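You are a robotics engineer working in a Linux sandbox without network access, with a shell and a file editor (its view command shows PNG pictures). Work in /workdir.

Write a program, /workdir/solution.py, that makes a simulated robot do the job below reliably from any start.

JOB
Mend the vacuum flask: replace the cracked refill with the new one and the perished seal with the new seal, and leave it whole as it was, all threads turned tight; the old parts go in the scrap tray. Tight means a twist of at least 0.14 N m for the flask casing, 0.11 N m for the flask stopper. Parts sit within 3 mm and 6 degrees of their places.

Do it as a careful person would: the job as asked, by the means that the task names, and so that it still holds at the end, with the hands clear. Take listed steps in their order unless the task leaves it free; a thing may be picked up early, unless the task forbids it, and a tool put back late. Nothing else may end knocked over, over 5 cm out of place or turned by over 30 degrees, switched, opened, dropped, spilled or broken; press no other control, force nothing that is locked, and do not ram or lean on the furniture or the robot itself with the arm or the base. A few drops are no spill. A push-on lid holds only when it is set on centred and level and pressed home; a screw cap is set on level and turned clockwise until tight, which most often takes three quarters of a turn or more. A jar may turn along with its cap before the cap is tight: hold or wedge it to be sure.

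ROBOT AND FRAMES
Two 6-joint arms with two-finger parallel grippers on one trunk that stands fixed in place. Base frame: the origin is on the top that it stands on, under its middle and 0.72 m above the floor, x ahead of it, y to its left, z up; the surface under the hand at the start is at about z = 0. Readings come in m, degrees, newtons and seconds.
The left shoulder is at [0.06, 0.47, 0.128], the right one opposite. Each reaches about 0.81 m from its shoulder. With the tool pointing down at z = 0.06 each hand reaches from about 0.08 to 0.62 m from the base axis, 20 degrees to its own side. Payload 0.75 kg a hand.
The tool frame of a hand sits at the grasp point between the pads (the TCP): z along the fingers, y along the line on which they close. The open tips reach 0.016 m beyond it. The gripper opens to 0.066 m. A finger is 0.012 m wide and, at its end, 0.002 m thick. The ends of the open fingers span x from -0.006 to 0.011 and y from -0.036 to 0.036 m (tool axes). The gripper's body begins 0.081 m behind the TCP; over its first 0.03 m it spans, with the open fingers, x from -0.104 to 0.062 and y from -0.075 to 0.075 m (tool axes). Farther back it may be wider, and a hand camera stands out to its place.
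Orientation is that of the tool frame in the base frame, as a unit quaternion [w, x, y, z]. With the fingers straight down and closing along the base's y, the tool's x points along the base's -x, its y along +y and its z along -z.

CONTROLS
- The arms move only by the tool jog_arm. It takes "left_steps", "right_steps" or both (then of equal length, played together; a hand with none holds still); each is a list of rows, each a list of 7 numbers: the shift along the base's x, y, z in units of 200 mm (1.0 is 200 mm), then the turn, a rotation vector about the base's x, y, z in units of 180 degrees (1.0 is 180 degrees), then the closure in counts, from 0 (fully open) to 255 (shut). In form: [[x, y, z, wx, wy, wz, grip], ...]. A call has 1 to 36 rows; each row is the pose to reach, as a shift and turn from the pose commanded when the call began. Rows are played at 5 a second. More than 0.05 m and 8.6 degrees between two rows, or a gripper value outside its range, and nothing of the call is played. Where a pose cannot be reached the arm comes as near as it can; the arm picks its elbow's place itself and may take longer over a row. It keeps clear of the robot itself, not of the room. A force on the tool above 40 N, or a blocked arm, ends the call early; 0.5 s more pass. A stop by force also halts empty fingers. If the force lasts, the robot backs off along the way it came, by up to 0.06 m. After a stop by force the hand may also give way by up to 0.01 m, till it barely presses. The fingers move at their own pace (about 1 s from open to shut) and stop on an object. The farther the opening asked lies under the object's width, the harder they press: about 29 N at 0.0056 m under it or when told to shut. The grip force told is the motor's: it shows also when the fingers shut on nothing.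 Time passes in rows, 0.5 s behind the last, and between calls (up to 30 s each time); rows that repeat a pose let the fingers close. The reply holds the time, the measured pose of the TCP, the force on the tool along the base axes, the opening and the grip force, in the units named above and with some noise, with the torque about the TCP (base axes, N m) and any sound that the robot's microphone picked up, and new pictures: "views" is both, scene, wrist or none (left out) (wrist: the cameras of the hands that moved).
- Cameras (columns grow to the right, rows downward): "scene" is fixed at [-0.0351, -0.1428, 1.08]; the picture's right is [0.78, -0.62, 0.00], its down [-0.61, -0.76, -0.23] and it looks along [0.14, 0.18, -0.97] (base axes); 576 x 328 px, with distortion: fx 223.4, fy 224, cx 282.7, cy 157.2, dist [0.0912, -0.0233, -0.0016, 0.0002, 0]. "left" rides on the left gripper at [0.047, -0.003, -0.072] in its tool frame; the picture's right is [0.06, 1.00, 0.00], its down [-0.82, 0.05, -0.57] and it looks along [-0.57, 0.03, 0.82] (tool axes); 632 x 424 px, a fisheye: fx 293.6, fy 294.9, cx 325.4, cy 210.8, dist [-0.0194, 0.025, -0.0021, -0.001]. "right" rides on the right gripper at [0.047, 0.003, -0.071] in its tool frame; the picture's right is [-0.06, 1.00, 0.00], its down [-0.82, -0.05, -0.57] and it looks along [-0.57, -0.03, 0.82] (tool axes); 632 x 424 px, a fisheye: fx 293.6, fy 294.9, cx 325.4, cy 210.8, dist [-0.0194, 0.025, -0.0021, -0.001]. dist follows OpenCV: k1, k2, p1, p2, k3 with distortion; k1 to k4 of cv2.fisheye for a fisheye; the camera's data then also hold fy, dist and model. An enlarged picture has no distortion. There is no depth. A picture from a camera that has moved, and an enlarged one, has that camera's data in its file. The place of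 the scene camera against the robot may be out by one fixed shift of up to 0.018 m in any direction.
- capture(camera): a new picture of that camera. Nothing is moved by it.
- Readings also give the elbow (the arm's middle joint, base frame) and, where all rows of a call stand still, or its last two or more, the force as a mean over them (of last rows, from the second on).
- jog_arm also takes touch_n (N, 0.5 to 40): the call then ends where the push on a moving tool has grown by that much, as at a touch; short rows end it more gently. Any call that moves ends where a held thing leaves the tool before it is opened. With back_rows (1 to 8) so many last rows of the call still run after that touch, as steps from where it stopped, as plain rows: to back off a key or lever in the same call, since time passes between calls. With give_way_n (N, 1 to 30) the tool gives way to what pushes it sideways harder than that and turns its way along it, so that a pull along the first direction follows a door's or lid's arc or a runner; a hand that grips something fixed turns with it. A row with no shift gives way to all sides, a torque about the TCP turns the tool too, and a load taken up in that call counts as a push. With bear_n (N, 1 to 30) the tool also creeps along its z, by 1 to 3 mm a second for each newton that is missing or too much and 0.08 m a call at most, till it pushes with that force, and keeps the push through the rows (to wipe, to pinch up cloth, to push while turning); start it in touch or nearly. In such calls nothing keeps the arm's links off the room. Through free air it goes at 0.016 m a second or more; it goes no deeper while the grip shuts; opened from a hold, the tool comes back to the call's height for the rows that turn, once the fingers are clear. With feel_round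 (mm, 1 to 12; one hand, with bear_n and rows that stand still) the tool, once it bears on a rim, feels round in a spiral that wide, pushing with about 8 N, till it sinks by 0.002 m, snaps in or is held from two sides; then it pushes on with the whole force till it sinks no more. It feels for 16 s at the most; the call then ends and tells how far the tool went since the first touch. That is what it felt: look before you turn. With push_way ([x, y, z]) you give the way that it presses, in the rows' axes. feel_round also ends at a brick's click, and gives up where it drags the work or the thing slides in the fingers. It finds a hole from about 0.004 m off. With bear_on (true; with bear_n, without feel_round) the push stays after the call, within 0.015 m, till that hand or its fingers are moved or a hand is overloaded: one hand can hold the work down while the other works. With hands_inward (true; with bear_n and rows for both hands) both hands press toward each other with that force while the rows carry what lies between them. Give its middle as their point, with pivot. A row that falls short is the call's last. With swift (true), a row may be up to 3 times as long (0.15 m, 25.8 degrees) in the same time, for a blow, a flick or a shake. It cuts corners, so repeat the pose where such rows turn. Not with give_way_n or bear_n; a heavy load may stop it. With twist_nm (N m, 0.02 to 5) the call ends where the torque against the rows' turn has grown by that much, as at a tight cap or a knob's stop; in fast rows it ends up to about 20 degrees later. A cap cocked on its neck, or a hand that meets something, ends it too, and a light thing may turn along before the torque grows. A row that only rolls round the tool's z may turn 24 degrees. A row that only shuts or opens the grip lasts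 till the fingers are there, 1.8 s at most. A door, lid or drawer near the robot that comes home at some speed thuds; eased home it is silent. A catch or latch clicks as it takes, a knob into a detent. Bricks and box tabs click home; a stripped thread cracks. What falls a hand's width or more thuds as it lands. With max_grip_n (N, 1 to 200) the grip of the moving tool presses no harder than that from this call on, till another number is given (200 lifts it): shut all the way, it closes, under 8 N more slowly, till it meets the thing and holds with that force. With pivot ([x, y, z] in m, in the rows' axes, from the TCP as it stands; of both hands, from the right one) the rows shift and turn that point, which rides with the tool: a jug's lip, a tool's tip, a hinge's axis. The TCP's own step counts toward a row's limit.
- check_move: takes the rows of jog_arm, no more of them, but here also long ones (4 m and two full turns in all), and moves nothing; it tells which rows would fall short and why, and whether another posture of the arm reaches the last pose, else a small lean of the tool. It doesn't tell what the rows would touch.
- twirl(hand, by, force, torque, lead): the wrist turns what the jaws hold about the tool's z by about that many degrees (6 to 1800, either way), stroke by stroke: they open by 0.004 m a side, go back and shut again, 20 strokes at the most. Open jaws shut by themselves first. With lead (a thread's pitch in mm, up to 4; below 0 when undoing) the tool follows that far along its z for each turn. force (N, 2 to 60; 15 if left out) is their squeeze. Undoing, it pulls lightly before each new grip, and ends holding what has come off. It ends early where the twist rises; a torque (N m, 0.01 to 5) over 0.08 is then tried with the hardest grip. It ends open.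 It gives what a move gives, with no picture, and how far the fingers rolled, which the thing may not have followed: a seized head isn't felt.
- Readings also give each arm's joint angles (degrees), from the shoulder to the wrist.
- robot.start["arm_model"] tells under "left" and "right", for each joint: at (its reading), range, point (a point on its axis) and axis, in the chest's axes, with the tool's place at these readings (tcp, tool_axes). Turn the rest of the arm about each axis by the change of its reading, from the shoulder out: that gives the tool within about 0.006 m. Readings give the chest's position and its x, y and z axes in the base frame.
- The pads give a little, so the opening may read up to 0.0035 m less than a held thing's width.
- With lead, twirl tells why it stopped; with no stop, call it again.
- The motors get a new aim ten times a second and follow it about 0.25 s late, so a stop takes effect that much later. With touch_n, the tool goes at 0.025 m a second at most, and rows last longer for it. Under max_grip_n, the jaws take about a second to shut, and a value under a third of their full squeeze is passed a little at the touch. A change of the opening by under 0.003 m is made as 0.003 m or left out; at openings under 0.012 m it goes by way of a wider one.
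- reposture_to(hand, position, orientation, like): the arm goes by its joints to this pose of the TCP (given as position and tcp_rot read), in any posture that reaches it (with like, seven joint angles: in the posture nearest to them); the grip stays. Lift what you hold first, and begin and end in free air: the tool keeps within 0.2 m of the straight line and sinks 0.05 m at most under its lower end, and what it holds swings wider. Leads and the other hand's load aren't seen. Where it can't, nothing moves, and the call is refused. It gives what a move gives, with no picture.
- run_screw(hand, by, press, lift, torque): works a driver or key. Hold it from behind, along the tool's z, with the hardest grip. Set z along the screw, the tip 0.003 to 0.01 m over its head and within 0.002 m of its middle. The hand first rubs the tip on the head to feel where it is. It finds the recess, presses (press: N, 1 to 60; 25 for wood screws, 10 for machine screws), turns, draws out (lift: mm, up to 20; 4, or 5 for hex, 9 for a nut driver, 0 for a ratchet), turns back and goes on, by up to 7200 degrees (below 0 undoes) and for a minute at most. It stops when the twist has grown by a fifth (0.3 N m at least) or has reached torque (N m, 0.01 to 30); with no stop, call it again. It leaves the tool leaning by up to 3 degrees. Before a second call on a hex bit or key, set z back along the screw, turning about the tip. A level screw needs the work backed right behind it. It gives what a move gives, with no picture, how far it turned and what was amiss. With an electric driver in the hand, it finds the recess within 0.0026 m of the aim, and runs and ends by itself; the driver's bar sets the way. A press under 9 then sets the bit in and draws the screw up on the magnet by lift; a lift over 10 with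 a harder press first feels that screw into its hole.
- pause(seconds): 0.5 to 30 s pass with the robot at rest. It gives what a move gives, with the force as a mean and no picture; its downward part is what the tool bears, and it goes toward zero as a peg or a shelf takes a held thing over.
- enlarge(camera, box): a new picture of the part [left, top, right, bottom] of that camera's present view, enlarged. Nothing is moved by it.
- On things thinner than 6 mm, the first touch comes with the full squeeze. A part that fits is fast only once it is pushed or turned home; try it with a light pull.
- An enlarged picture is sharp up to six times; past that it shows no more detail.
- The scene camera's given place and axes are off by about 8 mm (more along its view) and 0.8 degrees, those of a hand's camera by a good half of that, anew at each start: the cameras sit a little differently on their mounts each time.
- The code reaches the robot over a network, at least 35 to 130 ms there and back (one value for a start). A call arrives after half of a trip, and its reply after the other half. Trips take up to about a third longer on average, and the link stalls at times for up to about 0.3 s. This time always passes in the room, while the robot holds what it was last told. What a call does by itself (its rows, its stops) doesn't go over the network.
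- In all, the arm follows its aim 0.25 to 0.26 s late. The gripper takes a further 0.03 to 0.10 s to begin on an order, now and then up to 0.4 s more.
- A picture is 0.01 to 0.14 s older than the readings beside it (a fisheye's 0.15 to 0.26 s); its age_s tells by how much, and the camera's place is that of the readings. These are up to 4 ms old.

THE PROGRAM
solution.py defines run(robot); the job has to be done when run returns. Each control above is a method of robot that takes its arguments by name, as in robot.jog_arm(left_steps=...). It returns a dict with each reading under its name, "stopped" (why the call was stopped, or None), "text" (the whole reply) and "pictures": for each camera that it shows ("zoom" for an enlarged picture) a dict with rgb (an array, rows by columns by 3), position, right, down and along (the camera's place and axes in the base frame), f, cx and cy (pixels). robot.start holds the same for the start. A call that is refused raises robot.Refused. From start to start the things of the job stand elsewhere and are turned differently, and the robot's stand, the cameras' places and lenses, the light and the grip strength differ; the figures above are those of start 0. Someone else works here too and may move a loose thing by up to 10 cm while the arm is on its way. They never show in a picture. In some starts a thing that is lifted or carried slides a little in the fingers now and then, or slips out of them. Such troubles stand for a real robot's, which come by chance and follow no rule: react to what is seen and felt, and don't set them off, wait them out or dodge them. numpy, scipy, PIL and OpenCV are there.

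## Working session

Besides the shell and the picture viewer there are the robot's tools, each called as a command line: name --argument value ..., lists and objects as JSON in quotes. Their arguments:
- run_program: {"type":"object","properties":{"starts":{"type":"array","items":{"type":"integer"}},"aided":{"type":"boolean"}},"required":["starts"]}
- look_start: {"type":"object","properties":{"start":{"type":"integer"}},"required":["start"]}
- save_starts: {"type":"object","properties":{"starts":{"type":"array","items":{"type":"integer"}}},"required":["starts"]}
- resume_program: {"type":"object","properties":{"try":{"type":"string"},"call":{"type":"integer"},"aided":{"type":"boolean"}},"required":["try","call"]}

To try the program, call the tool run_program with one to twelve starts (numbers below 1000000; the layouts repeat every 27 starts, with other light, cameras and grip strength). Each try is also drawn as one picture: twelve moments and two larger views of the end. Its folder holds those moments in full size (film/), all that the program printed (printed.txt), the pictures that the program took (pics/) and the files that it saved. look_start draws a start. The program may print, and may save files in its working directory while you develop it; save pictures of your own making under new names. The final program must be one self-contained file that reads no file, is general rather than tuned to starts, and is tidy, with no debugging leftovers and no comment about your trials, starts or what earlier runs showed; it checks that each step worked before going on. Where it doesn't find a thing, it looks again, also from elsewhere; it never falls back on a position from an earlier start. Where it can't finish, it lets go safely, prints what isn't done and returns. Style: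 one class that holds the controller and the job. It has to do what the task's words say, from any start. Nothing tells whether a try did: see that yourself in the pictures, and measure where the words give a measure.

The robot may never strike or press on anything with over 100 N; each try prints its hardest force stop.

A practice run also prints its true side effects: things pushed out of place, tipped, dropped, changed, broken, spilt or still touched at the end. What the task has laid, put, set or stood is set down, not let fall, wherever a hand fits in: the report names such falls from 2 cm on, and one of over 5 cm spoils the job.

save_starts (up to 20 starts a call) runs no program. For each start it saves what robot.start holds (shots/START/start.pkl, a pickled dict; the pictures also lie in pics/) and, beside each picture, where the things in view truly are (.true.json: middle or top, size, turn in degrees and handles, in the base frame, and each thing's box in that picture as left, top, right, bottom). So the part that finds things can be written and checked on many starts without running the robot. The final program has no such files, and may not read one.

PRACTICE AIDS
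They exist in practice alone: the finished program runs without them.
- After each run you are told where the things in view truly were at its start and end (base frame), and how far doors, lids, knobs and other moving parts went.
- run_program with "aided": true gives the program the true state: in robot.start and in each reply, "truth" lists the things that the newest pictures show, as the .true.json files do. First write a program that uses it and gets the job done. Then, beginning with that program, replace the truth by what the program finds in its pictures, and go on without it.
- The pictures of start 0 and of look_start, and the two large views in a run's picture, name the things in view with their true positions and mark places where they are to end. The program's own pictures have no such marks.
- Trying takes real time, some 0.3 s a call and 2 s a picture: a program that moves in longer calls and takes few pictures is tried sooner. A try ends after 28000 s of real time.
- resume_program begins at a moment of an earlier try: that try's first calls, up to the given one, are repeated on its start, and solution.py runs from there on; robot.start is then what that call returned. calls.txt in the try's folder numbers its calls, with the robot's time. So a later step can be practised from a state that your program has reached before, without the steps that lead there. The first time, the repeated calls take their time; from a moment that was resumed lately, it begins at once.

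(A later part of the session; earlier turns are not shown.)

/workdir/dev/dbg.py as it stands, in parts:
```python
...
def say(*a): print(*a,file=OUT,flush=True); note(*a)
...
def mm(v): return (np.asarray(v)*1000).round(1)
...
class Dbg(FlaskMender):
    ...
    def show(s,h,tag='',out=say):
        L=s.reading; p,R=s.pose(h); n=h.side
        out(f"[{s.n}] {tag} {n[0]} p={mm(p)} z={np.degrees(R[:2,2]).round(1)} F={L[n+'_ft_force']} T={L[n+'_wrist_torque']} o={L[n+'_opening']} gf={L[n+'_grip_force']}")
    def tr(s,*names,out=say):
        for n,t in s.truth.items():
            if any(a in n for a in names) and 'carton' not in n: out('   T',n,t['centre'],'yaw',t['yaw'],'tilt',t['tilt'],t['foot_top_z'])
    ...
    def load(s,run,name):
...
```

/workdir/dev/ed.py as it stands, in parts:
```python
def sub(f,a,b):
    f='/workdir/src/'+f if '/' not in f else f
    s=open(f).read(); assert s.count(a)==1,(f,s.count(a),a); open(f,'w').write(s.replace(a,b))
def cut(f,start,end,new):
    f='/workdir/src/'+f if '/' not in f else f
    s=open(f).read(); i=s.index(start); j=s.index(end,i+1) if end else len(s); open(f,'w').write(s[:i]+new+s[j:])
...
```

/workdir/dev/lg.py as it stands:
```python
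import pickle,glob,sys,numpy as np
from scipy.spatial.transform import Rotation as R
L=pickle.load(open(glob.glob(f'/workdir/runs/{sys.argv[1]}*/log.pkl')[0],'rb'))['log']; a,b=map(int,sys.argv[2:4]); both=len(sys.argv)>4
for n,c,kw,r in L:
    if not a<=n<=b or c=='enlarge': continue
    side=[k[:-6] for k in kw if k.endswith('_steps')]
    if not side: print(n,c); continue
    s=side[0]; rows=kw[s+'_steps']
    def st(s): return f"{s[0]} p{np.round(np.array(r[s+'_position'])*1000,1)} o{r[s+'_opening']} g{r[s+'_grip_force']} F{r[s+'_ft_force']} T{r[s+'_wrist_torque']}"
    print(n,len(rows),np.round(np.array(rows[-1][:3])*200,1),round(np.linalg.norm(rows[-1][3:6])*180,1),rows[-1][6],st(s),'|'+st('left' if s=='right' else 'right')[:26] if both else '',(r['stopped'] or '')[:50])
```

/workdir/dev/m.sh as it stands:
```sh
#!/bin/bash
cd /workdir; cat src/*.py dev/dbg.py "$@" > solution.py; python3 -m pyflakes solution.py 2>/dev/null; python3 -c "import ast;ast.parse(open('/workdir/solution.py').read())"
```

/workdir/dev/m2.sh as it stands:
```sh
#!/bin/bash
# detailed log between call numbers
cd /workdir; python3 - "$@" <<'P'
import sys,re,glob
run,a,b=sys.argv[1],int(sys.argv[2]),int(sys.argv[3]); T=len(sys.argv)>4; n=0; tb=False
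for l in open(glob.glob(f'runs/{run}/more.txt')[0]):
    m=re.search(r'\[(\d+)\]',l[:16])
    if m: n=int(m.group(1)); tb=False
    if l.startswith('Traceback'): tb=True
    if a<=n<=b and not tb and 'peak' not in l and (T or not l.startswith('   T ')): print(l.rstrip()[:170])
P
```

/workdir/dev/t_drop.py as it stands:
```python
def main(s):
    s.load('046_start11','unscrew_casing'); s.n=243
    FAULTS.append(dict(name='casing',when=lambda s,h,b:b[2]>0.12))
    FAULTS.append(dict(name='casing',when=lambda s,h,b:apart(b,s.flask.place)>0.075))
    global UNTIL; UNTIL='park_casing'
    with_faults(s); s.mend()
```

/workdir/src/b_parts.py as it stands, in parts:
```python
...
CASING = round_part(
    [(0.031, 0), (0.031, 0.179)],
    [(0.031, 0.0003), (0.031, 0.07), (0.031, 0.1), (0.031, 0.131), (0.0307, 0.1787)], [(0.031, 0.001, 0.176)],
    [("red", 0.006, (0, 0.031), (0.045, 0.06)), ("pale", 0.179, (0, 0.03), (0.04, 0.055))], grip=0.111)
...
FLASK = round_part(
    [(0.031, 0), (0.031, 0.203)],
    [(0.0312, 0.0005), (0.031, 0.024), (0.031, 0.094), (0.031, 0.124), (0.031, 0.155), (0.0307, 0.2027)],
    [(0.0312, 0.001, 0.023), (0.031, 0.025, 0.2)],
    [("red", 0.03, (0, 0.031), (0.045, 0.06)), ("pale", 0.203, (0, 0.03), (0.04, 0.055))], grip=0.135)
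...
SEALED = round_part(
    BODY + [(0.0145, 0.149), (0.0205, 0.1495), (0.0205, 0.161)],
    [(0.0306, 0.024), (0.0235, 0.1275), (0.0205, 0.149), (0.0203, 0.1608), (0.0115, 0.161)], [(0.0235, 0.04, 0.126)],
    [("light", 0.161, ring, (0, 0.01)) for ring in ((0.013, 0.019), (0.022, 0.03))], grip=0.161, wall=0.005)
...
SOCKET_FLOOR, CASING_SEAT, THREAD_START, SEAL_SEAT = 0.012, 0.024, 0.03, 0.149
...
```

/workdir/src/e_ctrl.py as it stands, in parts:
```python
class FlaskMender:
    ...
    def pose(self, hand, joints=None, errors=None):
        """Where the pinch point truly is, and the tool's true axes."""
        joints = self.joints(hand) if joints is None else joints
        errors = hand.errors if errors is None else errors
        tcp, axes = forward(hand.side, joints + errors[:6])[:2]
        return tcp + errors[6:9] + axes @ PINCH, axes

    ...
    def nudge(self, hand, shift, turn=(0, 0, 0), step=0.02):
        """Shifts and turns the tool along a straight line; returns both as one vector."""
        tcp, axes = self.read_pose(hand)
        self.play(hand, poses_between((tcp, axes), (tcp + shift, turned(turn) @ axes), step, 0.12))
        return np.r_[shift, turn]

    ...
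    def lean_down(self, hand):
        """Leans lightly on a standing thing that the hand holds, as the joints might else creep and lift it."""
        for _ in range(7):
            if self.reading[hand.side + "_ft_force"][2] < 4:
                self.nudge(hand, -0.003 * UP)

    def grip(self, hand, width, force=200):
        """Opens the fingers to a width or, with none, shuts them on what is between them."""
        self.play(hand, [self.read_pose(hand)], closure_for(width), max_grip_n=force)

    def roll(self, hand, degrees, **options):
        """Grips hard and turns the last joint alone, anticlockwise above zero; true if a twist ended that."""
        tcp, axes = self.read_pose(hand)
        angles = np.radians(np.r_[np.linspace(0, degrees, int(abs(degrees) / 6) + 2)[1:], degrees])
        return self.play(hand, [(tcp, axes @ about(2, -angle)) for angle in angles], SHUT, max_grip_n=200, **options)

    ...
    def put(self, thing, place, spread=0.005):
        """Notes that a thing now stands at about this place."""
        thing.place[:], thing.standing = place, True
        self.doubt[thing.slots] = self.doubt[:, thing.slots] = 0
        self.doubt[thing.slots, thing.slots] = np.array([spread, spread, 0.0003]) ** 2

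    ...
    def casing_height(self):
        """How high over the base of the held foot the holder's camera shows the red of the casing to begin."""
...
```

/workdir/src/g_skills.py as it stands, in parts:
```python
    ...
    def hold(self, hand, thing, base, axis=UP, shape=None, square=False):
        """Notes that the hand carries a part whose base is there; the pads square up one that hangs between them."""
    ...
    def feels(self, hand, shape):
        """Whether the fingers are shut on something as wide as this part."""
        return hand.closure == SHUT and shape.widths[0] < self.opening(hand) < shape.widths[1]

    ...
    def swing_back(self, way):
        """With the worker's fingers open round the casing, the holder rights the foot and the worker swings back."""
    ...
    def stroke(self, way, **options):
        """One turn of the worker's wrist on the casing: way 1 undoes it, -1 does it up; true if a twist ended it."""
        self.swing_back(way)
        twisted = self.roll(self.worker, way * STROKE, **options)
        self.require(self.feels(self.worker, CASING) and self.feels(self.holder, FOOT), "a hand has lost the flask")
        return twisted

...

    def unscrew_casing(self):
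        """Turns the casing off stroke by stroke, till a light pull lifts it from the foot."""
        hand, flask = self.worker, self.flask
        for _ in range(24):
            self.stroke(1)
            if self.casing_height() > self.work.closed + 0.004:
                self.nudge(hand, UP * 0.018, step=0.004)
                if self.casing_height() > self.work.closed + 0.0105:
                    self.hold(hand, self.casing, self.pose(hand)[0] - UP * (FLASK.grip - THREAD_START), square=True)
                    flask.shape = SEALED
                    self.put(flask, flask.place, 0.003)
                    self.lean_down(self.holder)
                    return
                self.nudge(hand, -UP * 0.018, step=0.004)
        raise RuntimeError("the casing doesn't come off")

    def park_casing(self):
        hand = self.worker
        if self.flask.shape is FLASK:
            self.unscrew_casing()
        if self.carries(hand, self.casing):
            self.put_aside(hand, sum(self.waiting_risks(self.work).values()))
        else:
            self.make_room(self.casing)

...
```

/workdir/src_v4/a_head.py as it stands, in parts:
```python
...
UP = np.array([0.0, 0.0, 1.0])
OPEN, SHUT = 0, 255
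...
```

```bash
cd /workdir; dev/m2.sh 047_start11 250 335 T; python3 dev/lg.py 046_start11 102 130 b | cut -c1-170; grep -n "middle" runs/046_start11/more.txt | head -8
```

```text
   [250] at play < nudge < glide < go_straight < lift_off < put_aside < park_casing
[250]  l p=[ 328.4 -171.9   12.4] z=[ 35.3 -35.1] F=[1.0, -1.4, 5.2] T=[-0.07, -0.01, -0.02] o=0.0609 gf=32.3
[250]  r p=[ 324.6 -168.8  235.8] z=[-1.7  0.8] F=[1.4, 1.3, 0.4] T=[-0.12, 0.07, 0.01] o=0.0 gf=24.9
   T flask foot [0.329, -0.169, 0.018] yaw -133.0 tilt 0 [0.0, 0.036]
   T new refill [0.039, -0.199, 0.073] yaw 20.0 tilt 0 [0.0, 0.145]
   T new seal [0.138, -0.166, 0.006] yaw -5.0 tilt 0 [0.0, 0.012]
   T flask casing [0.329, -0.169, 0.109] yaw -109.0 tilt 0 [0.03, 0.188]
   T flask cup [0.329, -0.169, 0.185] yaw -109.0 tilt 0 [0.161, 0.209]
   T cracked refill [0.329, -0.169, 0.084] yaw -133.0 tilt 0 [0.012, 0.157]
>> The casing has left the right hand.
   [256] stage casing [0.9  0.36]
   [259] casing edge 30.1
   [264] fit r CASING 0.92 off [ 0.8  1.7 -0. ] tilt [ 0. -0.]
   [275] middle 0.91 off [0.3 0. ] base z 28.5 tilt [0. 0.] hand [0.3 1.3 6.3]
>> park_casing: a hand has lost the flask
   [277] at stroke < unscrew_casing < park_casing
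[277]  l p=[ 318.7 -177.9   14.6] z=[ 34.9 -35.6] F=[-3.4, 5.1, 6.1] T=[0.17, -0.39, 0.08] o=0.0609 gf=32.8
[277]  r p=[ 335.3 -178.1  135.1] z=[-0.1 -0.2] F=[2.3, -2.2, 3.3] T=[-0.09, 0.18, -0.09] o=0.0458 gf=32.8
   T flask foot [0.319, -0.174, 0.02] yaw -134.0 tilt 5 [-0.001, 0.042]
   T new refill [0.039, -0.199, 0.073] yaw 20.0 tilt 0 [0.0, 0.145]
   T new seal [0.138, -0.166, 0.006] yaw -5.0 tilt 0 [0.0, 0.012]
   T flask casing [0.312, -0.172, 0.111] yaw -108.0 tilt 5 [0.03, 0.192]
   T flask cup [0.306, -0.171, 0.187] yaw -104.0 tilt 5 [0.16, 0.213]
   T cracked refill [0.328, -0.169, 0.084] yaw -133.0 tilt 0 [0.012, 0.157]
   [288] casing edge 29.3
   [293] fit r CASING 0.60 off [-8.3 -1.1 -1.5] tilt [-0.3  1.2]
      [293] surprise 17
   !! [300] jog_arm ['stopped in row 4 (right hand): the force on the tool passed its limit at 48 N (the readings are from after the']
>> park_casing: stopped in row 4 (right hand): the force on the tool passed its limit at 48 N (the readings are from after the stop); the commanded pose is now the measur
   [300] at play < play < nudge < glide < go_straight < reach_round < swing_back < stroke < unscrew_casing < park_casing
[300]  l p=[ 322.2 -177.5   12.3] z=[ 34.9 -35.5] F=[-1.0, 3.1, 4.5] T=[0.05, 0.19, -0.1] o=0.0609 gf=32.9
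[300]  r p=[ 321.8 -172.7  210.3] z=[2.5 2.4] F=[-1.5, -2.3, 2.5] T=[-0.05, 0.04, 0.02] o=0.0658 gf=0.0
   T flask foot [0.321, -0.174, 0.018] yaw -134.0 tilt 0 [0.0, 0.036]
   T new refill [0.039, -0.199, 0.073] yaw 20.0 tilt 0 [0.0, 0.145]
   T new seal [0.138, -0.166, 0.006] yaw -5.0 tilt 0 [0.0, 0.012]
   T flask casing [0.321, -0.174, 0.109] yaw -107.0 tilt 0 [0.03, 0.188]
   T flask cup [0.32, -0.174, 0.185] yaw -104.0 tilt 0 [0.161, 0.209]
   T cracked refill [0.328, -0.169, 0.084] yaw -133.0 tilt 0 [0.012, 0.157]
   [307] casing edge 30.3
   [311] fit r CASING 0.93 off [-4.9 -3.7  0.1] tilt [-0.1 -0.1]
   [329] middle 0.83 off [-2.9 -1.7] base z 30.4 tilt [-0.7  0.3] hand [-1.  -1.8  4.2]
>> park_casing: a hand has lost the flask
   [331] at stroke < unscrew_casing < park_casing
[331]  l p=[ 323.7 -177.9   14.6] z=[ 35.  -36.2] F=[-2.8, 1.6, 7.9] T=[0.5, -0.54, 0.49] o=0.0609 gf=33.1
[331]  r p=[ 332.9 -177.7  136.3] z=[-0.3  0.3] F=[3.1, -2.4, 3.5] T=[-0.29, 0.08, -0.57] o=0.0483 gf=33.1
   T flask foot [0.321, -0.175, 0.021] yaw -133.0 tilt 6 [-0.001, 0.043]
   T new refill [0.039, -0.199, 0.073] yaw 20.0 tilt 0 [0.0, 0.145]
   T new seal [0.138, -0.166, 0.006] yaw -5.0 tilt 0 [0.0, 0.012]
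   T flask casing [0.312, -0.173, 0.111] yaw -106.0 tilt 6 [0.029, 0.193]
   T flask cup [0.305, -0.171, 0.187] yaw -100.0 tilt 6 [0.16, 0.214]
   T cracked refill [0.328, -0.169, 0.084] yaw -133.0 tilt 0 [0.012, 0.157]
|  | calls 339 t 428.7
103 2 [0. 0. 0.] 0.0 0 r p[ 345.6 -187.8  254.3] o0.0661 g0.1 F[-1.4, -0.4, -0.9] T[-0.03, -0.06, -0.02] |l p[ 318.4 -166.8   23.5]  
104 pause
106 2 [-0.6 -1.5 -4. ] 2.7 0 r p[ 348.3 -188.6  245.6] o0.0661 g0.0 F[5.0, 3.7, 2.3] T[-0.04, 0.11, 0.04] |l p[ 318.5 -167.    23.5]  
107 2 [-24.8  20.5 -10.4] 1.0 0 r p[ 321.6 -167.1  235.4] o0.0661 g0.0 F[4.5, 3.5, 2.1] T[-0.05, 0.1, -0.04] |l p[ 318.5 -167.1   23.5]  
108 1 [ 2.7 -1.4 -0.7] 0.7 0 r p[ 323.6 -169.   234.4] o0.0661 g0.1 F[3.6, 5.4, 2.3] T[-0.13, 0.06, -0.02] |l p[ 318.5 -167.1   23.4]  
109 pause
111 2 [0. 0. 0.] 0.0 0 r p[ 323.4 -169.1  234.4] o0.0661 g0.2 F[3.1, 3.2, 2.5] T[-0.13, 0.01, -0.03] |l p[ 318.6 -167.    23.2]  
112 1 [-0.2  1.3  2. ] 0.9 0 r p[ 323.2 -170.   235.5] o0.0661 g0.0 F[-2.1, -1.4, -1.5] T[0.15, -0.06, 0.02] |l p[ 318.7 -167.1   23.2]  
113 3 [ -1.   0. -19.] 0.5 0 r p[ 323.1 -169.2  219.7] o0.0661 g0.0 F[3.2, 3.6, 2.1] T[-0.11, 0.1, -0.01] |l p[ 318.7 -167.1   23.2]  
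114 3 [  1.   -0.8 -17.9] 0.5 0 r p[ 323.3 -169.6  201.2] o0.0661 g0.0 F[2.9, 2.6, 3.1] T[-0.15, 0.01, 0.0] |l p[ 318.7 -167.2   23.2]  
115 3 [ -0.4   1.1 -17.4] 0.7 0 r p[ 323.2 -170.   188.4] o0.0661 g0.1 F[1.7, 1.7, 2.6] T[-0.06, 0.06, 0.0] |l p[ 318.7 -167.2   23.2]  
116 3 [ -0.3   1.5 -19.3] 0.6 0 r p[ 322.5 -168.2  171.4] o0.0661 g0.1 F[0.8, 0.6, 2.2] T[-0.17, 0.05, -0.02] |l p[ 318.7 -167.3   23.2]  
117 3 [  2.6  -1.9 -19. ] 1.1 0 r p[ 324.3 -169.7  152.9] o0.0661 g0.0 F[0.5, 1.1, 2.4] T[-0.04, 0.05, -0.04] |l p[ 318.7 -167.3   23.2]  
118 1 [-2.4  1.9  4.9] 1.2 0 r p[ 324.  -169.6  149.5] o0.0661 g0.1 F[2.6, 2.9, 0.4] T[-0.11, 0.01, 0.04] |l p[ 318.7 -167.4   23.2]  
119 1 [0.5 1.8 5.7] 0.7 0 r p[ 322.7 -169.1  151. ] o0.0661 g0.0 F[1.0, 0.1, -2.3] T[0.07, -0.02, -0.03] |l p[ 318.7 -167.4   23.2]  
120 1 [1.2 0.2 1.4] 0.3 0 r p[ 322.1 -167.8  151.8] o0.0661 g0.1 F[0.3, 1.2, -2.4] T[-0.09, 0.02, -0.01] |l p[ 318.7 -167.4   23.2]  
121 1 [ 2.9 -1.8  0.6] 1.0 0 r p[ 323.8 -167.6  153.4] o0.0661 g0.1 F[1.7, 1.6, -1.5] T[-0.01, 0.1, -0.01] |l p[ 318.7 -167.5   23.2]  
122 1 [-1.8 -3.  -3.1] 1.0 0 r p[ 324.7 -169.   153.6] o0.0661 g0.0 F[3.0, 3.0, 0.8] T[0.0, -0.01, -0.03] |l p[ 318.7 -167.5   23.2]  
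123 1 [-2.3  0.8 -2.5] 0.5 0 r p[ 324.2 -170.1  153.6] o0.0661 g0.1 F[0.9, 1.0, -0.1] T[0.14, -0.02, 0.02] |l p[ 318.7 -167.5   23.2]  
124 pause
126 6 [ 1.2  2.  -3.8] 35.1 0 r p[ 323.5 -169.6  152.2] o0.0661 g0.1 F[-1.4, -2.3, -0.6] T[0.04, 0.0, -0.01] |l p[ 318.9 -167.7   23.3]  
127 14 [0. 0. 0.] 70.0 255 r p[ 324.6 -169.6  153.3] o0.0602 g32.6 F[-2.4, -2.2, -0.3] T[0.44, -0.36, -0.08] |l p[ 318.7 -168.    23.5]  
128 pause
130 2 [0. 0. 0.] 0.0 0 r p[ 324.5 -169.7  153.3] o0.0661 g0.1 F[0.2, -1.1, 1.8] T[0.01, 0.06, -0.02] |l p[ 318.5 -168.1   23.3]  
34:   [125] middle 0.92 off [-0.  -1.4] base z 24.1 tilt [ 0. -0.] hand [ 0.1 -0.8  1.2]
36:   [132] middle 0.95 off [-1.  -2.2] base z 25.0 tilt [-0.1 -0.3] hand [1.5 1.  0.8]
38:   [145] middle 0.96 off [-2.  -1.9] base z 25.7 tilt [-0.3  0.1] hand [ 0.  -0.4  1.5]
40:   [153] middle 0.93 off [-1.1 -2.4] base z 26.0 tilt [ 0.1 -0.3] hand [-0.8  0.3  1. ]
42:   [161] middle 0.93 off [-0.7 -2. ] base z 26.5 tilt [-0.  -0.3] hand [-0.2  0.9  0.5]
44:   [177] middle 0.93 off [ 2.3 -2.1] base z 24.9 tilt [-0.1 -0.1] hand [-4.5 -0.2  0.9]
46:   [188] middle 0.95 off [ 0.2 -0.4] base z 27.6 tilt [-0.  -0.4] hand [ 0.5 -2.7  1.5]
48:   [196] middle 0.94 off [0.3 0.4] base z 28.2 tilt [ 0.  -0.3] hand [-0.2 -0.   2.1]
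```

View /workdir/runs/047_start11/film.png

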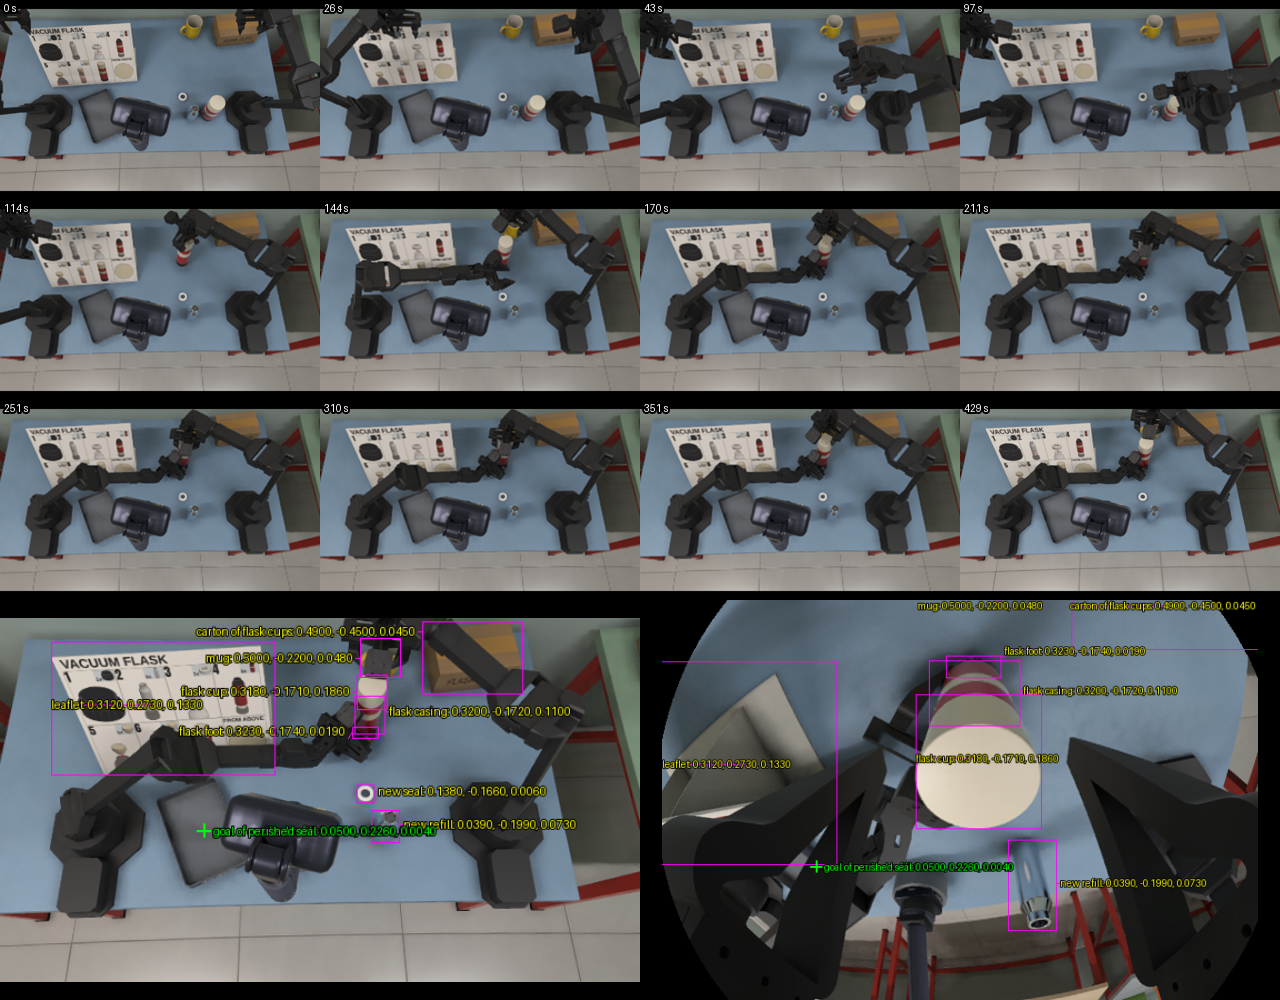

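```bash
cd /workdir; cat > dev/t1.py <<'E'
def main(s):
    s.load('046_start11','unscrew_casing'); s.n=276
    h=s.worker; h.load=None; h.closure=OPEN; s.flask.shape=FLASK
    def st(tag):
        s.show(h,tag); say('  edge',mm(s.casing_height())); s.tr('casing','foot')
    s.grip(h,0); st('gripped')
    s.nudge(h,UP*0.018,step=0.004); st('pulled')
    s.nudge(h,-UP*0.018,step=0.004); st('back')
    for a in (6,6,6,-18,-30,30,10,10,10):
        s.roll(h,a); st(f'roll {a}')
    s.nudge(h,UP*0.018,step=0.004); st('pulled')
E
dev/m.sh dev/t1.py
```

```text
(no output)
```

resume_program --try "047_start11" --call 276 --aided true

```text
start 11: the program ran to its end; ended at 395 s after 39 calls; force stops 0; side effects: vac foot is still touched; vac casing is still touched; picture: runs/048_start11/film.png
truly, at the start (base frame, m): flask foot middle [0.046, -0.279, 0.018], turned -87.0 degrees; new refill middle [0.039, -0.199, 0.073], turned 20.0 degrees; new seal middle [0.138, -0.166, 0.006], turned -5.0 degrees; flask casing middle [0.046, -0.279, 0.103], turned -87.0 degrees; flask cup middle [0.046, -0.279, 0.179], turned -87.0 degrees; scrap tray top [0.05, 0.226, 0.004], turned -67.0 degrees; leaflet middle [0.312, 0.273, 0.133], turned -86.0 degrees; carton of flask cups middle [0.49, -0.45, 0.045], turned -85.0 degrees; mug middle [0.5, -0.22, 0.048], turned 110.0 degrees
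truly, at the end (base frame, m): flask foot middle [0.323, -0.174, 0.018], turned -134.0 degrees; new refill middle [0.039, -0.199, 0.073], turned 20.0 degrees; new seal middle [0.138, -0.166, 0.006], turned -5.0 degrees; flask casing middle [0.326, -0.173, 0.121], turned -81.0 degrees; flask cup middle [0.329, -0.171, 0.197], turned -81.0 degrees; cracked refill middle [0.324, -0.173, 0.085], turned -133.0 degrees; scrap tray top [0.05, 0.226, 0.004], turned -67.0 degrees; mug middle [0.5, -0.22, 0.048], turned 110.0 degrees; carton of flask cups middle [0.49, -0.45, 0.045], turned -85.0 degrees; leaflet middle [0.312, 0.273, 0.133], turned -86.0 degrees
```

```bash
cd /workdir; cut -c1-170 runs/048_start11/out.txt
```

```text
[277] gripped r p=[ 325.4 -169.9  133. ] z=[-0.1 -0.2] F=[-1.0, -0.8, 2.4] T=[0.0, -0.06, -0.02] o=0.0605 gf=32.6
  edge 30.2
   T flask foot [0.328, -0.17, 0.018] yaw -133.0 tilt 0 [0.0, 0.036]
   T flask casing [0.328, -0.17, 0.109] yaw -109.0 tilt 0 [0.03, 0.188]
[280] pulled r p=[ 323.4 -171.9  141.8] z=[-1.  -1.1] F=[-0.4, -0.9, -4.3] T=[0.12, -0.09, 0.02] o=0.0605 gf=32.2
  edge 35.0
   T flask foot [0.324, -0.173, 0.018] yaw -134.0 tilt 0 [0.0, 0.037]
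   T flask casing [0.326, -0.172, 0.118] yaw -109.0 tilt 1 [0.039, 0.198]
[283] back r p=[ 325.2 -168.3  138.3] z=[0.  0.2] F=[1.3, 2.6, 12.8] T=[-0.25, 0.49, 0.04] o=0.0605 gf=32.7
  edge 34.8
   T flask foot [0.324, -0.173, 0.018] yaw -134.0 tilt 0 [0.0, 0.036]
   T flask casing [0.328, -0.169, 0.115] yaw -110.0 tilt 1 [0.035, 0.194]
[286] roll 6 r p=[ 325.8 -168.3  138.3] z=[0.3 0.4] F=[-0.7, -0.6, 9.8] T=[-0.11, 0.11, -0.13] o=0.0605 gf=31.9
  edge 34.8
   T flask foot [0.324, -0.173, 0.018] yaw -134.0 tilt 0 [0.0, 0.036]
   T flask casing [0.328, -0.169, 0.115] yaw -105.0 tilt 1 [0.035, 0.194]
[289] roll 6 r p=[ 325.3 -167.8  138.1] z=[0.3 0.4] F=[-1.8, 0.1, 8.3] T=[0.1, 0.28, -0.12] o=0.0605 gf=32.6
  edge 34.8
   T flask foot [0.324, -0.173, 0.018] yaw -134.0 tilt 0 [0.0, 0.036]
   T flask casing [0.328, -0.168, 0.115] yaw -99.0 tilt 1 [0.035, 0.194]
[292] roll 6 r p=[ 325.2 -167.8  138.2] z=[0.3 0.4] F=[0.2, 1.9, 9.2] T=[0.06, 0.3, -0.2] o=0.0605 gf=32.0
  edge 34.8
   T flask foot [0.324, -0.173, 0.018] yaw -134.0 tilt 0 [0.0, 0.036]
   T flask casing [0.328, -0.168, 0.115] yaw -94.0 tilt 1 [0.035, 0.194]
[295] roll -18 r p=[ 324.3 -168.4  135.9] z=[-0.   0.1] F=[1.5, 0.3, -0.1] T=[-0.11, 0.03, 0.0] o=0.0605 gf=32.5
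  edge 31.6
   T flask foot [0.325, -0.173, 0.018] yaw -134.0 tilt 0 [0.0, 0.036]
   T flask casing [0.326, -0.17, 0.111] yaw -110.0 tilt 3 [0.03, 0.191]
[298] roll -30 r p=[ 325.3 -174.3  133.3] z=[-0.6 -0.7] F=[1.0, -6.2, 5.1] T=[0.85, 1.03, 0.56] o=0.0605 gf=31.6
  edge 31.2
   T flask foot [0.326, -0.173, 0.019] yaw -133.0 tilt 1 [0.0, 0.038]
   T flask casing [0.328, -0.174, 0.109] yaw -138.0 tilt 1 [0.03, 0.189]
[301] roll 30 r p=[ 326.2 -172.6  132.9] z=[-0.4 -0.5] F=[1.0, 1.1, 4.7] T=[-0.24, 0.03, 0.0] o=0.0605 gf=31.4
  edge 31.5
   T flask foot [0.326, -0.172, 0.018] yaw -133.0 tilt 1 [0.0, 0.037]
   T flask casing [0.328, -0.172, 0.109] yaw -111.0 tilt 2 [0.029, 0.189]
[304] roll 10 r p=[ 326.3 -172.2  133. ] z=[-0.5 -0.1] F=[-0.9, -0.9, 3.6] T=[-0.07, -0.21, -0.03] o=0.0605 gf=31.4
  edge 31.7
   T flask foot [0.326, -0.172, 0.018] yaw -133.0 tilt 0 [0.0, 0.037]
   T flask casing [0.328, -0.172, 0.11] yaw -101.0 tilt 2 [0.029, 0.19]
[307] roll 10 r p=[ 326.2 -171.7  133.2] z=[-0.6 -0.2] F=[-1.9, -1.0, 0.4] T=[0.08, -0.15, 0.0] o=0.0605 gf=31.9
  edge 31.7
   T flask foot [0.326, -0.172, 0.018] yaw -133.0 tilt 0 [0.0, 0.036]
   T flask casing [0.328, -0.172, 0.11] yaw -91.0 tilt 2 [0.029, 0.19]
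[310] roll 10 r p=[ 326.1 -171.2  133.2] z=[-0.6 -0.1] F=[-0.3, -0.9, 1.1] T=[0.15, -0.27, 0.0] o=0.0605 gf=32.0
  edge 31.8
   T flask foot [0.326, -0.173, 0.018] yaw -133.0 tilt 0 [0.0, 0.036]
   T flask casing [0.328, -0.172, 0.11] yaw -81.0 tilt 2 [0.029, 0.19]
[313] pulled r p=[ 324.2 -172.3  144.7] z=[-1.6 -0.8] F=[-2.1, -1.7, -2.7] T=[0.08, -0.11, 0.0] o=0.0605 gf=31.8
  edge 38.7
   T flask foot [0.323, -0.174, 0.018] yaw -134.0 tilt 0 [0.0, 0.036]
   T flask casing [0.326, -0.173, 0.121] yaw -81.0 tilt 3 [0.04, 0.202]
|  | calls 315 t 394.6
```

```bash
cd /workdir/dev; python3 - <<'E'
from ed import *
cut(G,'    def unscrew_casing(self):','    def park_casing(self):','''    def pull_casing(self):
        """Tries whether a light pull lifts the casing from the foot; the worker then carries it."""
        hand, flask = self.worker, self.flask
        if not self.feels(hand, CASING):
            self.swing_back(0)
            self.grip(hand, 0)
        height = self.pose(hand)[0][2]
        self.nudge(hand, UP * 0.018, step=0.004)
        risen = self.pose(hand)[0][2] - height
        if self.casing_height() < self.work.closed + (0.0085 if risen > 0.008 else 0.0105):
            self.nudge(hand, -UP * 0.018, step=0.004)
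            return False
        self.hold(hand, self.casing, self.pose(hand)[0] - UP * (FLASK.grip - THREAD_START), square=True)
        flask.shape = SEALED
        self.put(flask, flask.place, 0.003)
        self.lean_down(self.holder)
        return True

    def unscrew_casing(self):
        """Turns the casing off stroke by stroke, till it can be lifted."""
        for _ in range(24):
            loose = self.casing_height() > self.work.closed + 0.004
            if loose and self.pull_casing():
                return
            self.stroke(1, twist_nm=0.35 if loose else 2.0)
        raise RuntimeError("the casing doesn't come off")

''')
E
cd ..; cat dev/ed.py; grep -h "casing edge" runs/046_start1[134]/more.txt | awk '{printf "%s ", $NF}'; dev/m.sh dev/t_drop.py
```

```text
def sub(f,a,b):
    f='/workdir/src/'+f if '/' not in f else f
    s=open(f).read(); assert s.count(a)==1,(f,s.count(a),a); open(f,'w').write(s.replace(a,b))
def cut(f,start,end,new):
    f='/workdir/src/'+f if '/' not in f else f
    s=open(f).read(); i=s.index(start); j=s.index(end,i+1) if end else len(s); open(f,'w').write(s[:i]+new+s[j:])
A,B,C,D,E,F,G='a_head.py b_parts.py c_geom.py d_map.py e_ctrl.py f_plan.py g_skills.py'.split()
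24.1 24.1 24.7 25.3 25.8 26.4 27.0 27.5 28.0 28.6 28.5 29.4 29.0 29.9 29.6 31.8 40.1 24.3 24.9 24.9 25.4 25.9 26.6 27.1 27.6 28.3 28.8 29.5 29.4 29.9 30.0 30.5 30.3 30.8 40.3 23.8 23.9 24.5 25.0 25.6 26.4 26.7 27.2 27.8 28.4 28.2 28.9 29.0 29.8 29.7 29.8 39.4 
```

```bash
cd /workdir/dev; python3 - <<'E'
from ed import *
sub(G,'''        height = self.pose(hand)[0][2]
        self.nudge(hand, UP * 0.018, step=0.004)
        risen = self.pose(hand)[0][2] - height
        if self.casing_height() < self.work.closed + (0.0085 if risen > 0.008 else 0.0105):
            self.nudge(hand, -UP * 0.018, step=0.004)
''','''        self.nudge(hand, UP * 0.02, step=0.004)
        if self.casing_height() < self.work.closed + 0.01:
            self.nudge(hand, -UP * 0.02, step=0.004)
''')
E
cd ..; dev/m.sh dev/t_drop.py
```

```text
(no output)
```

resume_program --try "046_start11" --call 243 --aided true

```text
start 11: the program ran to its end; ended at 433 s after 86 calls; force stops 0; side effects: vac foot is still touched; vac casing is still touched; picture: runs/049_start11/film.png
truly, at the start (base frame, m): flask foot middle [0.046, -0.279, 0.018], turned -87.0 degrees; new refill middle [0.039, -0.199, 0.073], turned 20.0 degrees; new seal middle [0.138, -0.166, 0.006], turned -5.0 degrees; flask casing middle [0.046, -0.279, 0.103], turned -87.0 degrees; flask cup middle [0.046, -0.279, 0.179], turned -87.0 degrees; scrap tray top [0.05, 0.226, 0.004], turned -67.0 degrees; leaflet middle [0.312, 0.273, 0.133], turned -86.0 degrees; carton of flask cups middle [0.49, -0.45, 0.045], turned -85.0 degrees; mug middle [0.5, -0.22, 0.048], turned 110.0 degrees
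truly, at the end (base frame, m): flask foot middle [0.325, -0.174, 0.018], turned -134.0 degrees; new refill middle [0.039, -0.199, 0.073], turned 20.0 degrees; new seal middle [0.138, -0.166, 0.006], turned -5.0 degrees; flask casing middle [0.338, -0.285, 0.06], turned -177.0 degrees; flask stopper middle [0.345, -0.363, 0.045], turned -177.0 degrees; flask cup middle [0.348, -0.376, 0.034], turned -172.0 degrees; cracked refill middle [0.325, -0.174, 0.084], turned -134.0 degrees; perished seal middle [0.324, -0.174, 0.155], turned -134.0 degrees; scrap tray top [0.05, 0.226, 0.004], turned -67.0 degrees; mug middle [0.5, -0.22, 0.048], turned 110.0 degrees; carton of flask cups middle [0.49, -0.45, 0.045], turned -85.0 degrees; leaflet middle [0.312, 0.273, 0.133], turned -86.0 degrees
park_casing: the held thing left the tool
The casing has left the right hand.
park_casing: the held thing left the tool
The casing has left the right hand.
Looking for the casing.
park_casing: the right hand can't reach its aim
park_casing: the right hand can't reach its aim
```

```bash
cd /workdir; dev/m2.sh 049_start11 249 340 | cut -c1-200
```

```text
   [249] FAULT dropped casing at [ 325.  -169.3  120.5]
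>> park_casing: the held thing left the tool
   [250] at play < nudge < glide < go_straight < lift_off < put_aside < park_casing
[250]  l p=[ 328.  -171.5   12.4] z=[ 35.4 -35. ] F=[0.1, -1.2, 2.9] T=[-0.03, -0.08, 0.03] o=0.0609 gf=33.1
[250]  r p=[ 324.  -168.8  234.8] z=[-1.7  0.8] F=[-1.5, -0.6, -1.7] T=[0.05, 0.03, -0.03] o=0.0 gf=25.7
>> The casing has left the right hand.
   [256] stage casing [0.89 0.27]
   [258] casing edge 30.1
   [261] casing edge 30.1
   [267] fit r CASING 0.92 off [ 0.6  1.7 -0.1] tilt [ 0.  -0.1]
   [278] middle 0.86 off [ 0.5 -1.2] base z 30.2 tilt [-0.  0.] hand [-0.8  2.4  5.2]
[280] grip r p=[ 325.2 -171.6  134.9] z=[-0.2 -0.2] F=[1.1, 1.3, 8.7] T=[-0.25, 0.25, -0.03] o=0.0609 gf=32.5
   [283] casing edge 37.3
   [293] load r sees CASING 0.74 off [-1.9  1.5 -7.9] tilt [ 0.1 -0.2] was [-0.1 -0.2]
   ~~ [294] flask cup moved [0.327, -0.168, 0.301] [0.35, -0.372, 0.031] tilt 90
   !! [294] jog_arm ['heard: pop, thud, thud']
   [296] FAULT dropped casing at [ 320.6 -247.5  191. ]
>> park_casing: the held thing left the tool
   [297] at play < travel < travel < bring < set_down < put_aside < park_casing
[297]  l p=[ 323.3 -177.5   12.3] z=[ 35.  -35.4] F=[-1.3, 0.7, 5.8] T=[-0.01, -0.03, 0.04] o=0.0609 gf=32.7
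[297]  r p=[ 317.6 -263.6  303.3] z=[-0.3 -1.5] F=[2.0, 0.4, 0.5] T=[-0.01, -0.06, -0.04] o=0.0 gf=23.3
>> The casing has left the right hand.
>> Looking for the casing.
   [309] fallen [(0.69, [335.0, -291.0, 34.0], 96), (0.66, [332.0, -270.0, 29.0], -84), (0.67, [336.0, -294.0, 26.0], 93), (0.61, [334.0, -303.0, 33.0], -88), (0.61, [335
   [312] fit r CASING 0.72 off [   7.4  -84.3 -160.7] tilt [  4.6 -55.7]
   [318] fit r CASING 0.71 off [   7.8  -84.7 -160.7] tilt [  4.5 -55.7]
[326] grip r p=[ 337.2 -314.5   26.1] z=[0.2 0.2] F=[2.9, 1.0, 0.1] T=[-0.08, 0.03, 0.04] o=0.0602 gf=32.6
>> park_casing: the right hand can't reach its aim
   [327] at travel < travel < bring < set_down < put_aside < find < make_room < park_casing
[327]  l p=[ 323.5 -177.6   12.2] z=[ 35.  -35.4] F=[-0.1, -0.5, 4.4] T=[-0.03, -0.01, 0.0] o=0.0609 gf=32.5
[327]  r p=[ 335.5 -315.2   45. ] z=[-0.  0.] F=[-0.2, -0.6, -4.6] T=[0.06, -0.1, 0.0] o=0.0602 gf=32.8
>> park_casing: the right hand can't reach its aim
   [328] at travel < travel < bring < set_down < put_aside < park_casing
[328]  l p=[ 323.5 -177.6   12.2] z=[ 35.  -35.4] F=[-0.1, -0.3, 4.6] T=[-0.03, -0.04, 0.01] o=0.0609 gf=33.1
[328]  r p=[ 336.3 -315.    45.6] z=[0.  0.1] F=[0.3, 0.1, -3.7] T=[0.05, -0.07, -0.01] o=0.0602 gf=33.4
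|  | calls 329 t 432.9
```

View /workdir/runs/049_start11/film.png

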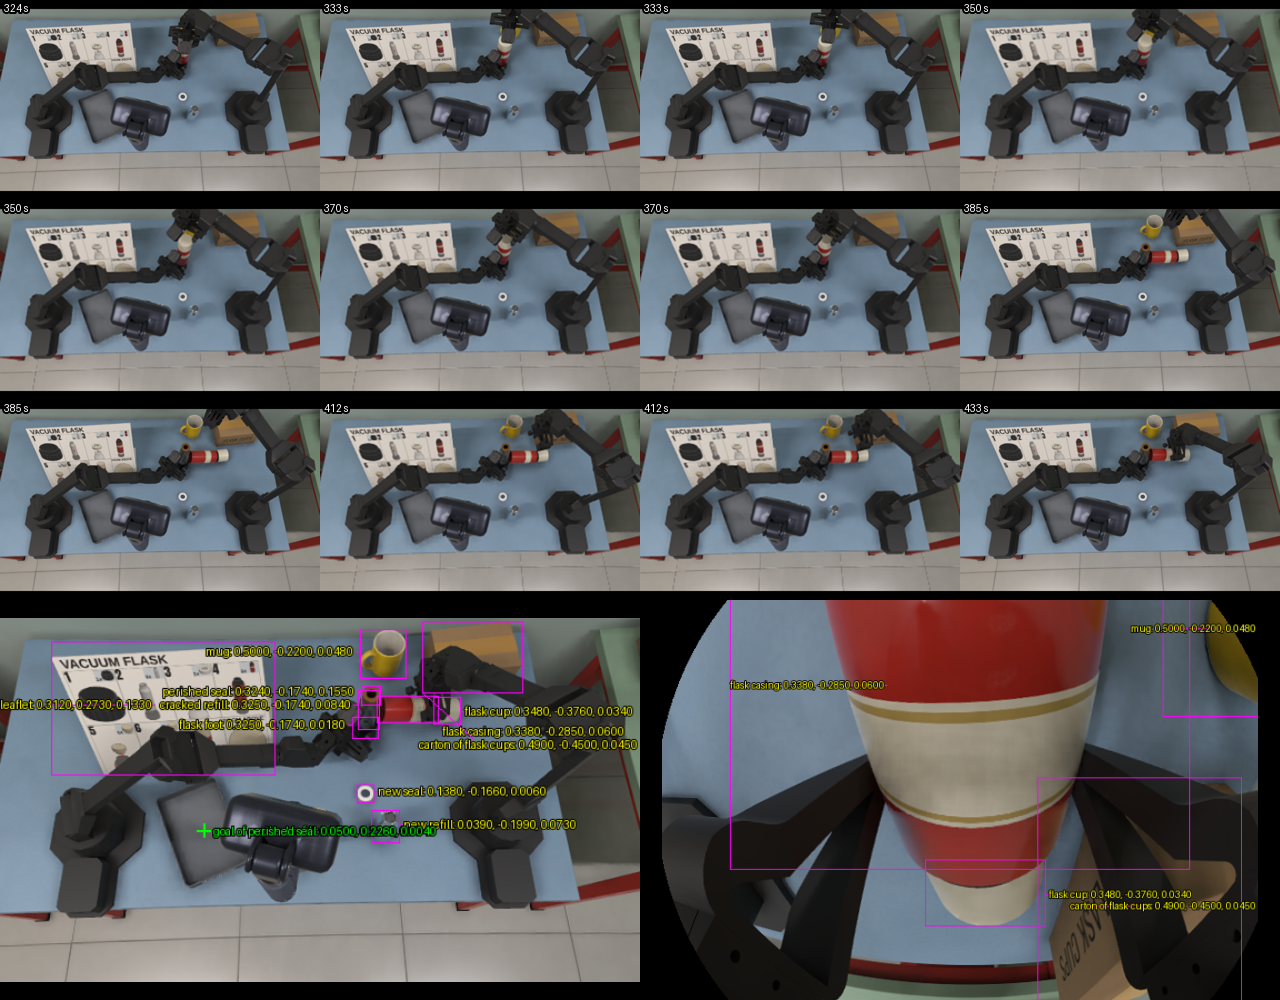

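```bash
cd /workdir; cat dev/ws.py | head -40; cat src/c_geom.py | sed -n 1,140p
```

```text
from off import *
import glob,sys
def state(run,name='look_around'):
    d=pickle.load(open(glob.glob(f'/workdir/runs/{run}/state_{name}.pkl')[0],'rb'))
    s=FlaskMender.__new__(FlaskMender); vars(s).update(d)
    SH=dict(FLASK=FLASK,CASING=CASING,REFILL=REFILL,NEW_SEAL=NEW_SEAL,OLD_SEAL=OLD_SEAL,SEALED=SEALED,UNSEALED=UNSEALED,FOOT=FOOT)
    for h in s.hands:
        h.errors=s.belief[h.slots[0]:h.slots[-1]+1]
        if h.load: h.load.shape=SH[h.load.shape.key]
    for t in s.things: t.place=s.belief[t.slots[0]:t.slots[-1]+1]; t.shape=SH[t.shape.key]
    s.q={h.side:s.solve(h,np.array([0.22,0.4*(1 if h.side=='left' else -1),SAFE_HEIGHT]),attitude(-90*(1 if h.side=='left' else -1))) for h in s.hands}
    s.joints=lambda h:s.q[h.side]
    return s
def draw(s,marks=()):
    im=np.zeros(MAP_SHAPE+(3,),np.uint8); im[s.off_table>0]=(90,60,40); im[s.bare]=(200,150,100); im[s.clutter==0]=(0,0,200)
    pts=map_points(); im[np.abs(gap_to_tray(s.tray,pts))<0.003]=0; im[apart(pts,SHAFT_FOOT)<POST_RADIUS]=60
    for sh in SHOULDER.values(): im[apart(pts,sh)<0.105]=60
    for t in s.things:
        if t.standing: im[apart(pts,t.place)<t.shape.radius]=255
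    for m in marks: im[np.abs(apart(pts,m)-0.03)<0.002]=(0,255,0)
    return im[::-1,::-1].copy()
if __name__=='__main__':
    ims=[]
    for run in sys.argv[1:]:
        s=state(run); w=s.choose_work_spot(); print(run,mm(w.spot),w.bearing.round(),round(w.risk,2)); ims.append(draw(s,[w.spot]))
        spots=s.free_spots(s.flask); spots=spots[(spots[:,0]>0.08)&(s.reach_of(s.worker, spots) < 0.55) & (s.reach_of(s.holder, spots) < 0.8)]
        offsets=np.arange(-52.5,53,7.5); bearings=bearing_of(spots - SHOULDER[s.holder.side])[:, None] + offsets
        rs=[s.risk(*pose,ignore=s.things,others=[]) for pose in s.poses_at_work(spots[:,None],bearings)]
        tot=rs[0].max(0)+rs[1].max(0)
        for k in np.argsort(tot.min(1))[:4]:
            j=tot[k].argmin(); print('  ',mm(spots[k]),offsets[j],rs[0][:,k,j].round(1),rs[1][:,k,j].round(1))
    cv2.imwrite('/workdir/v/m.png',np.hstack(ims))
def recolour(s,view):
    points = map_points()[s.bare][::7]; points = points[in_sight(view, points)]
    view.table_colour = usual_colour([view], points[np.argsort(apart(points, view.eye))[:1500]])

# ---- Geometry ----

def unit(vector):
    vector = np.asarray(vector, float)
    return vector / (np.linalg.norm(vector, axis=-1, keepdims=True) + 1e-12)


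def turned(rotation_vector):
    return Rotation.from_rotvec(rotation_vector).as_matrix()


def turn_between(start, end):
    """The rotation vector, in base axes, that takes one attitude to the other."""
    return Rotation.from_matrix(end @ start.T).as_rotvec()


def poses_between(start, end, metres, radians):
    """Even steps from one pose (a place and axes) to another, none longer than so much."""
    shift, turn = end[0] - start[0], turn_between(start[1], end[1])
    count = int(max(np.linalg.norm(shift) / metres, np.linalg.norm(turn) / radians)) + 1
    return [(start[0] + shift * k / count, turned(turn * k / count) @ start[1]) for k in range(1, count + 1)]


def about(axis, angle):
    """Rotation matrices about axis number 0, 1 or 2, for any array of angles."""
    angle = np.asarray(angle, float)
    i, j = (axis + 1) % 3, (axis + 2) % 3
    matrix = np.zeros(angle.shape + (3, 3))
    matrix[..., axis, axis] = 1
    matrix[..., i, i] = matrix[..., j, j] = np.cos(angle)
    matrix[..., j, i], matrix[..., i, j] = np.sin(angle), -np.sin(angle)
    return matrix


def attitude(bearing, dip=90):
    """The tool's axes with the fingers toward a bearing and so many degrees below the level."""
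    return about(2, np.radians(bearing)) @ about(1, np.radians(90 + np.asarray(dip, float)))


def toward(bearing):
    return about(2, np.radians(bearing))[..., 0]


def bearing_of(vector):
    return np.degrees(np.arctan2(vector[..., 1], vector[..., 0]))


def across(axis):
    """Two unit vectors at right angles to an axis and to each other."""
    first = unit(np.cross(axis, [1, 0, 0] if abs(axis[0]) < 0.9 else [0, 1, 0]))
    return first, np.cross(axis, first)


def grid(xs, ys, z=0.0):
    x, y = np.meshgrid(xs, ys, indexing="ij")
    return np.stack([x, y, np.full(x.shape, float(z))], -1)


def gap_to_prism(sideways, points, height):
    """The distance of points from an upright prism, given their distance from it in plan."""
    above = points[..., 2] - height
    return np.hypot(np.maximum(sideways, 0), np.maximum(above, 0)) + np.minimum(np.maximum(sideways, above), 0)


def gap_to_cylinder(points, middle, radius, height):
    return gap_to_prism(np.linalg.norm(points[..., :2] - middle[:2], axis=-1) - radius, points, height)


def risk_of(gap):
    """How unwelcome a clearance is: nothing from 3 cm on, 1 at 1 cm."""
    return (np.maximum(0.03 - gap, 0) / 0.02) ** 3


def apart(one, other):
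    """The distance between places in plan."""
    return np.linalg.norm((one - other)[..., :2], axis=-1)


def closure_for(width):
    return round(SHUT * (1 - width / WIDEST))


def forward(side, joints):
    """The TCP, the tool's axes, the elbow and the wrist at these joint angles."""
    q = np.moveaxis(joints * JOINT_SIGN[side], -1, 0)
    swing = about(2, q[0])
    elbow = SHOULDER[side] + (swing @ about(1, q[1] + ELBOW_KINK))[..., 2] * UPPER_ARM
    forearm = swing @ about(1, q[1] + q[2])
    wrist = elbow + forearm[..., 2] * FOREARM
    axes = forearm @ about(2, q[3]) @ about(1, q[4]) @ about(2, q[5])
    return wrist + axes[..., 2] * WRIST_TO_TCP, axes, elbow, wrist


def inverse(side, tcp, axes, forearm_roll=0.0):
    """Joint angles for a pose, with the forearm's roll nearest to the given one; NaN out of reach."""
    wrist = tcp - axes[..., 2] * WRIST_TO_TCP - SHOULDER[side]
    swing = np.arctan2(wrist[..., 1], wrist[..., 0])
    cosine = ((wrist ** 2).sum(-1) - UPPER_ARM ** 2 - FOREARM ** 2) / (2 * UPPER_ARM * FOREARM)
    bend = np.arccos(np.where(np.abs(cosine) <= 1, cosine, np.nan))
    lean = (np.arctan2(np.hypot(wrist[..., 0], wrist[..., 1]), wrist[..., 2])
            - np.arctan2(FOREARM * np.sin(bend), UPPER_ARM + FOREARM * np.cos(bend)))
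    m = np.swapaxes(about(2, swing) @ about(1, lean + bend), -1, -2) @ axes
    roll = forearm_roll * JOINT_SIGN[side][3]
    s = np.where(m[..., 0, 2] * np.cos(roll) + m[..., 1, 2] * np.sin(roll) >= 0, 1, -1)
    return JOINT_SIGN[side] * np.stack([
        swing, lean - ELBOW_KINK, bend + ELBOW_KINK, np.arctan2(s * m[..., 1, 2], s * m[..., 0, 2]),
        s * np.arccos(np.clip(m[..., 2, 2], -1, 1)), np.arctan2(s * m[..., 2, 1], -s * m[..., 2, 0])], -1)


# ---- Pictures ----

def make_view(picture):
    """A picture with its lens; the camera's place and axes are filled in by whoever knows them."""
    return Record(rgb=picture["rgb"], focal=np.array([picture["f"], picture.get("fy", picture["f"])]),
                  centre=np.array([picture["cx"], picture["cy"]]),
                  fisheye=picture["dist"] if picture.get("model") == "fisheye" else None,
                  eye=None, axes=None, screens=[])


def project(view, points):
    local = (points - view.eye) @ view.axes
    if view.fisheye is None:
        return local[..., :2] / np.maximum(local[..., 2:], 1e-4) * view.focal + view.centre
    off_axis = np.linalg.norm(local[..., :2], axis=-1, keepdims=True) + 1e-12
    angle = np.arctan2(off_axis, local[..., 2:])
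    bent = angle * np.polyval([*view.fisheye[3::-1], 1], np.minimum(angle, 1.5) ** 2)
    return local[..., :2] / off_axis * bent * view.focal + view.centre


def in_sight(view, points):
    """Which points lie in the picture and are not behind the hand's own fingers."""
    pixels, rays = project(view, points), points - view.eye
    seen = ((pixels > 3) & (pixels < np.array(view.rgb.shape[1::-1]) - 4)).all(-1)
    seen &= unit(rays) @ view.axes[:, 2] > 0.5
    for faces in view.screens:
        rate = rays @ faces[:, :3].T + 1e-12
        crossing = -(faces[:, :3] @ view.eye + faces[:, 3]) / rate
        seen &= np.where(rate < 0, crossing, 0).max(-1) > np.where(rate > 0, crossing, 1).min(-1).clip(max=1)
    return seen
```

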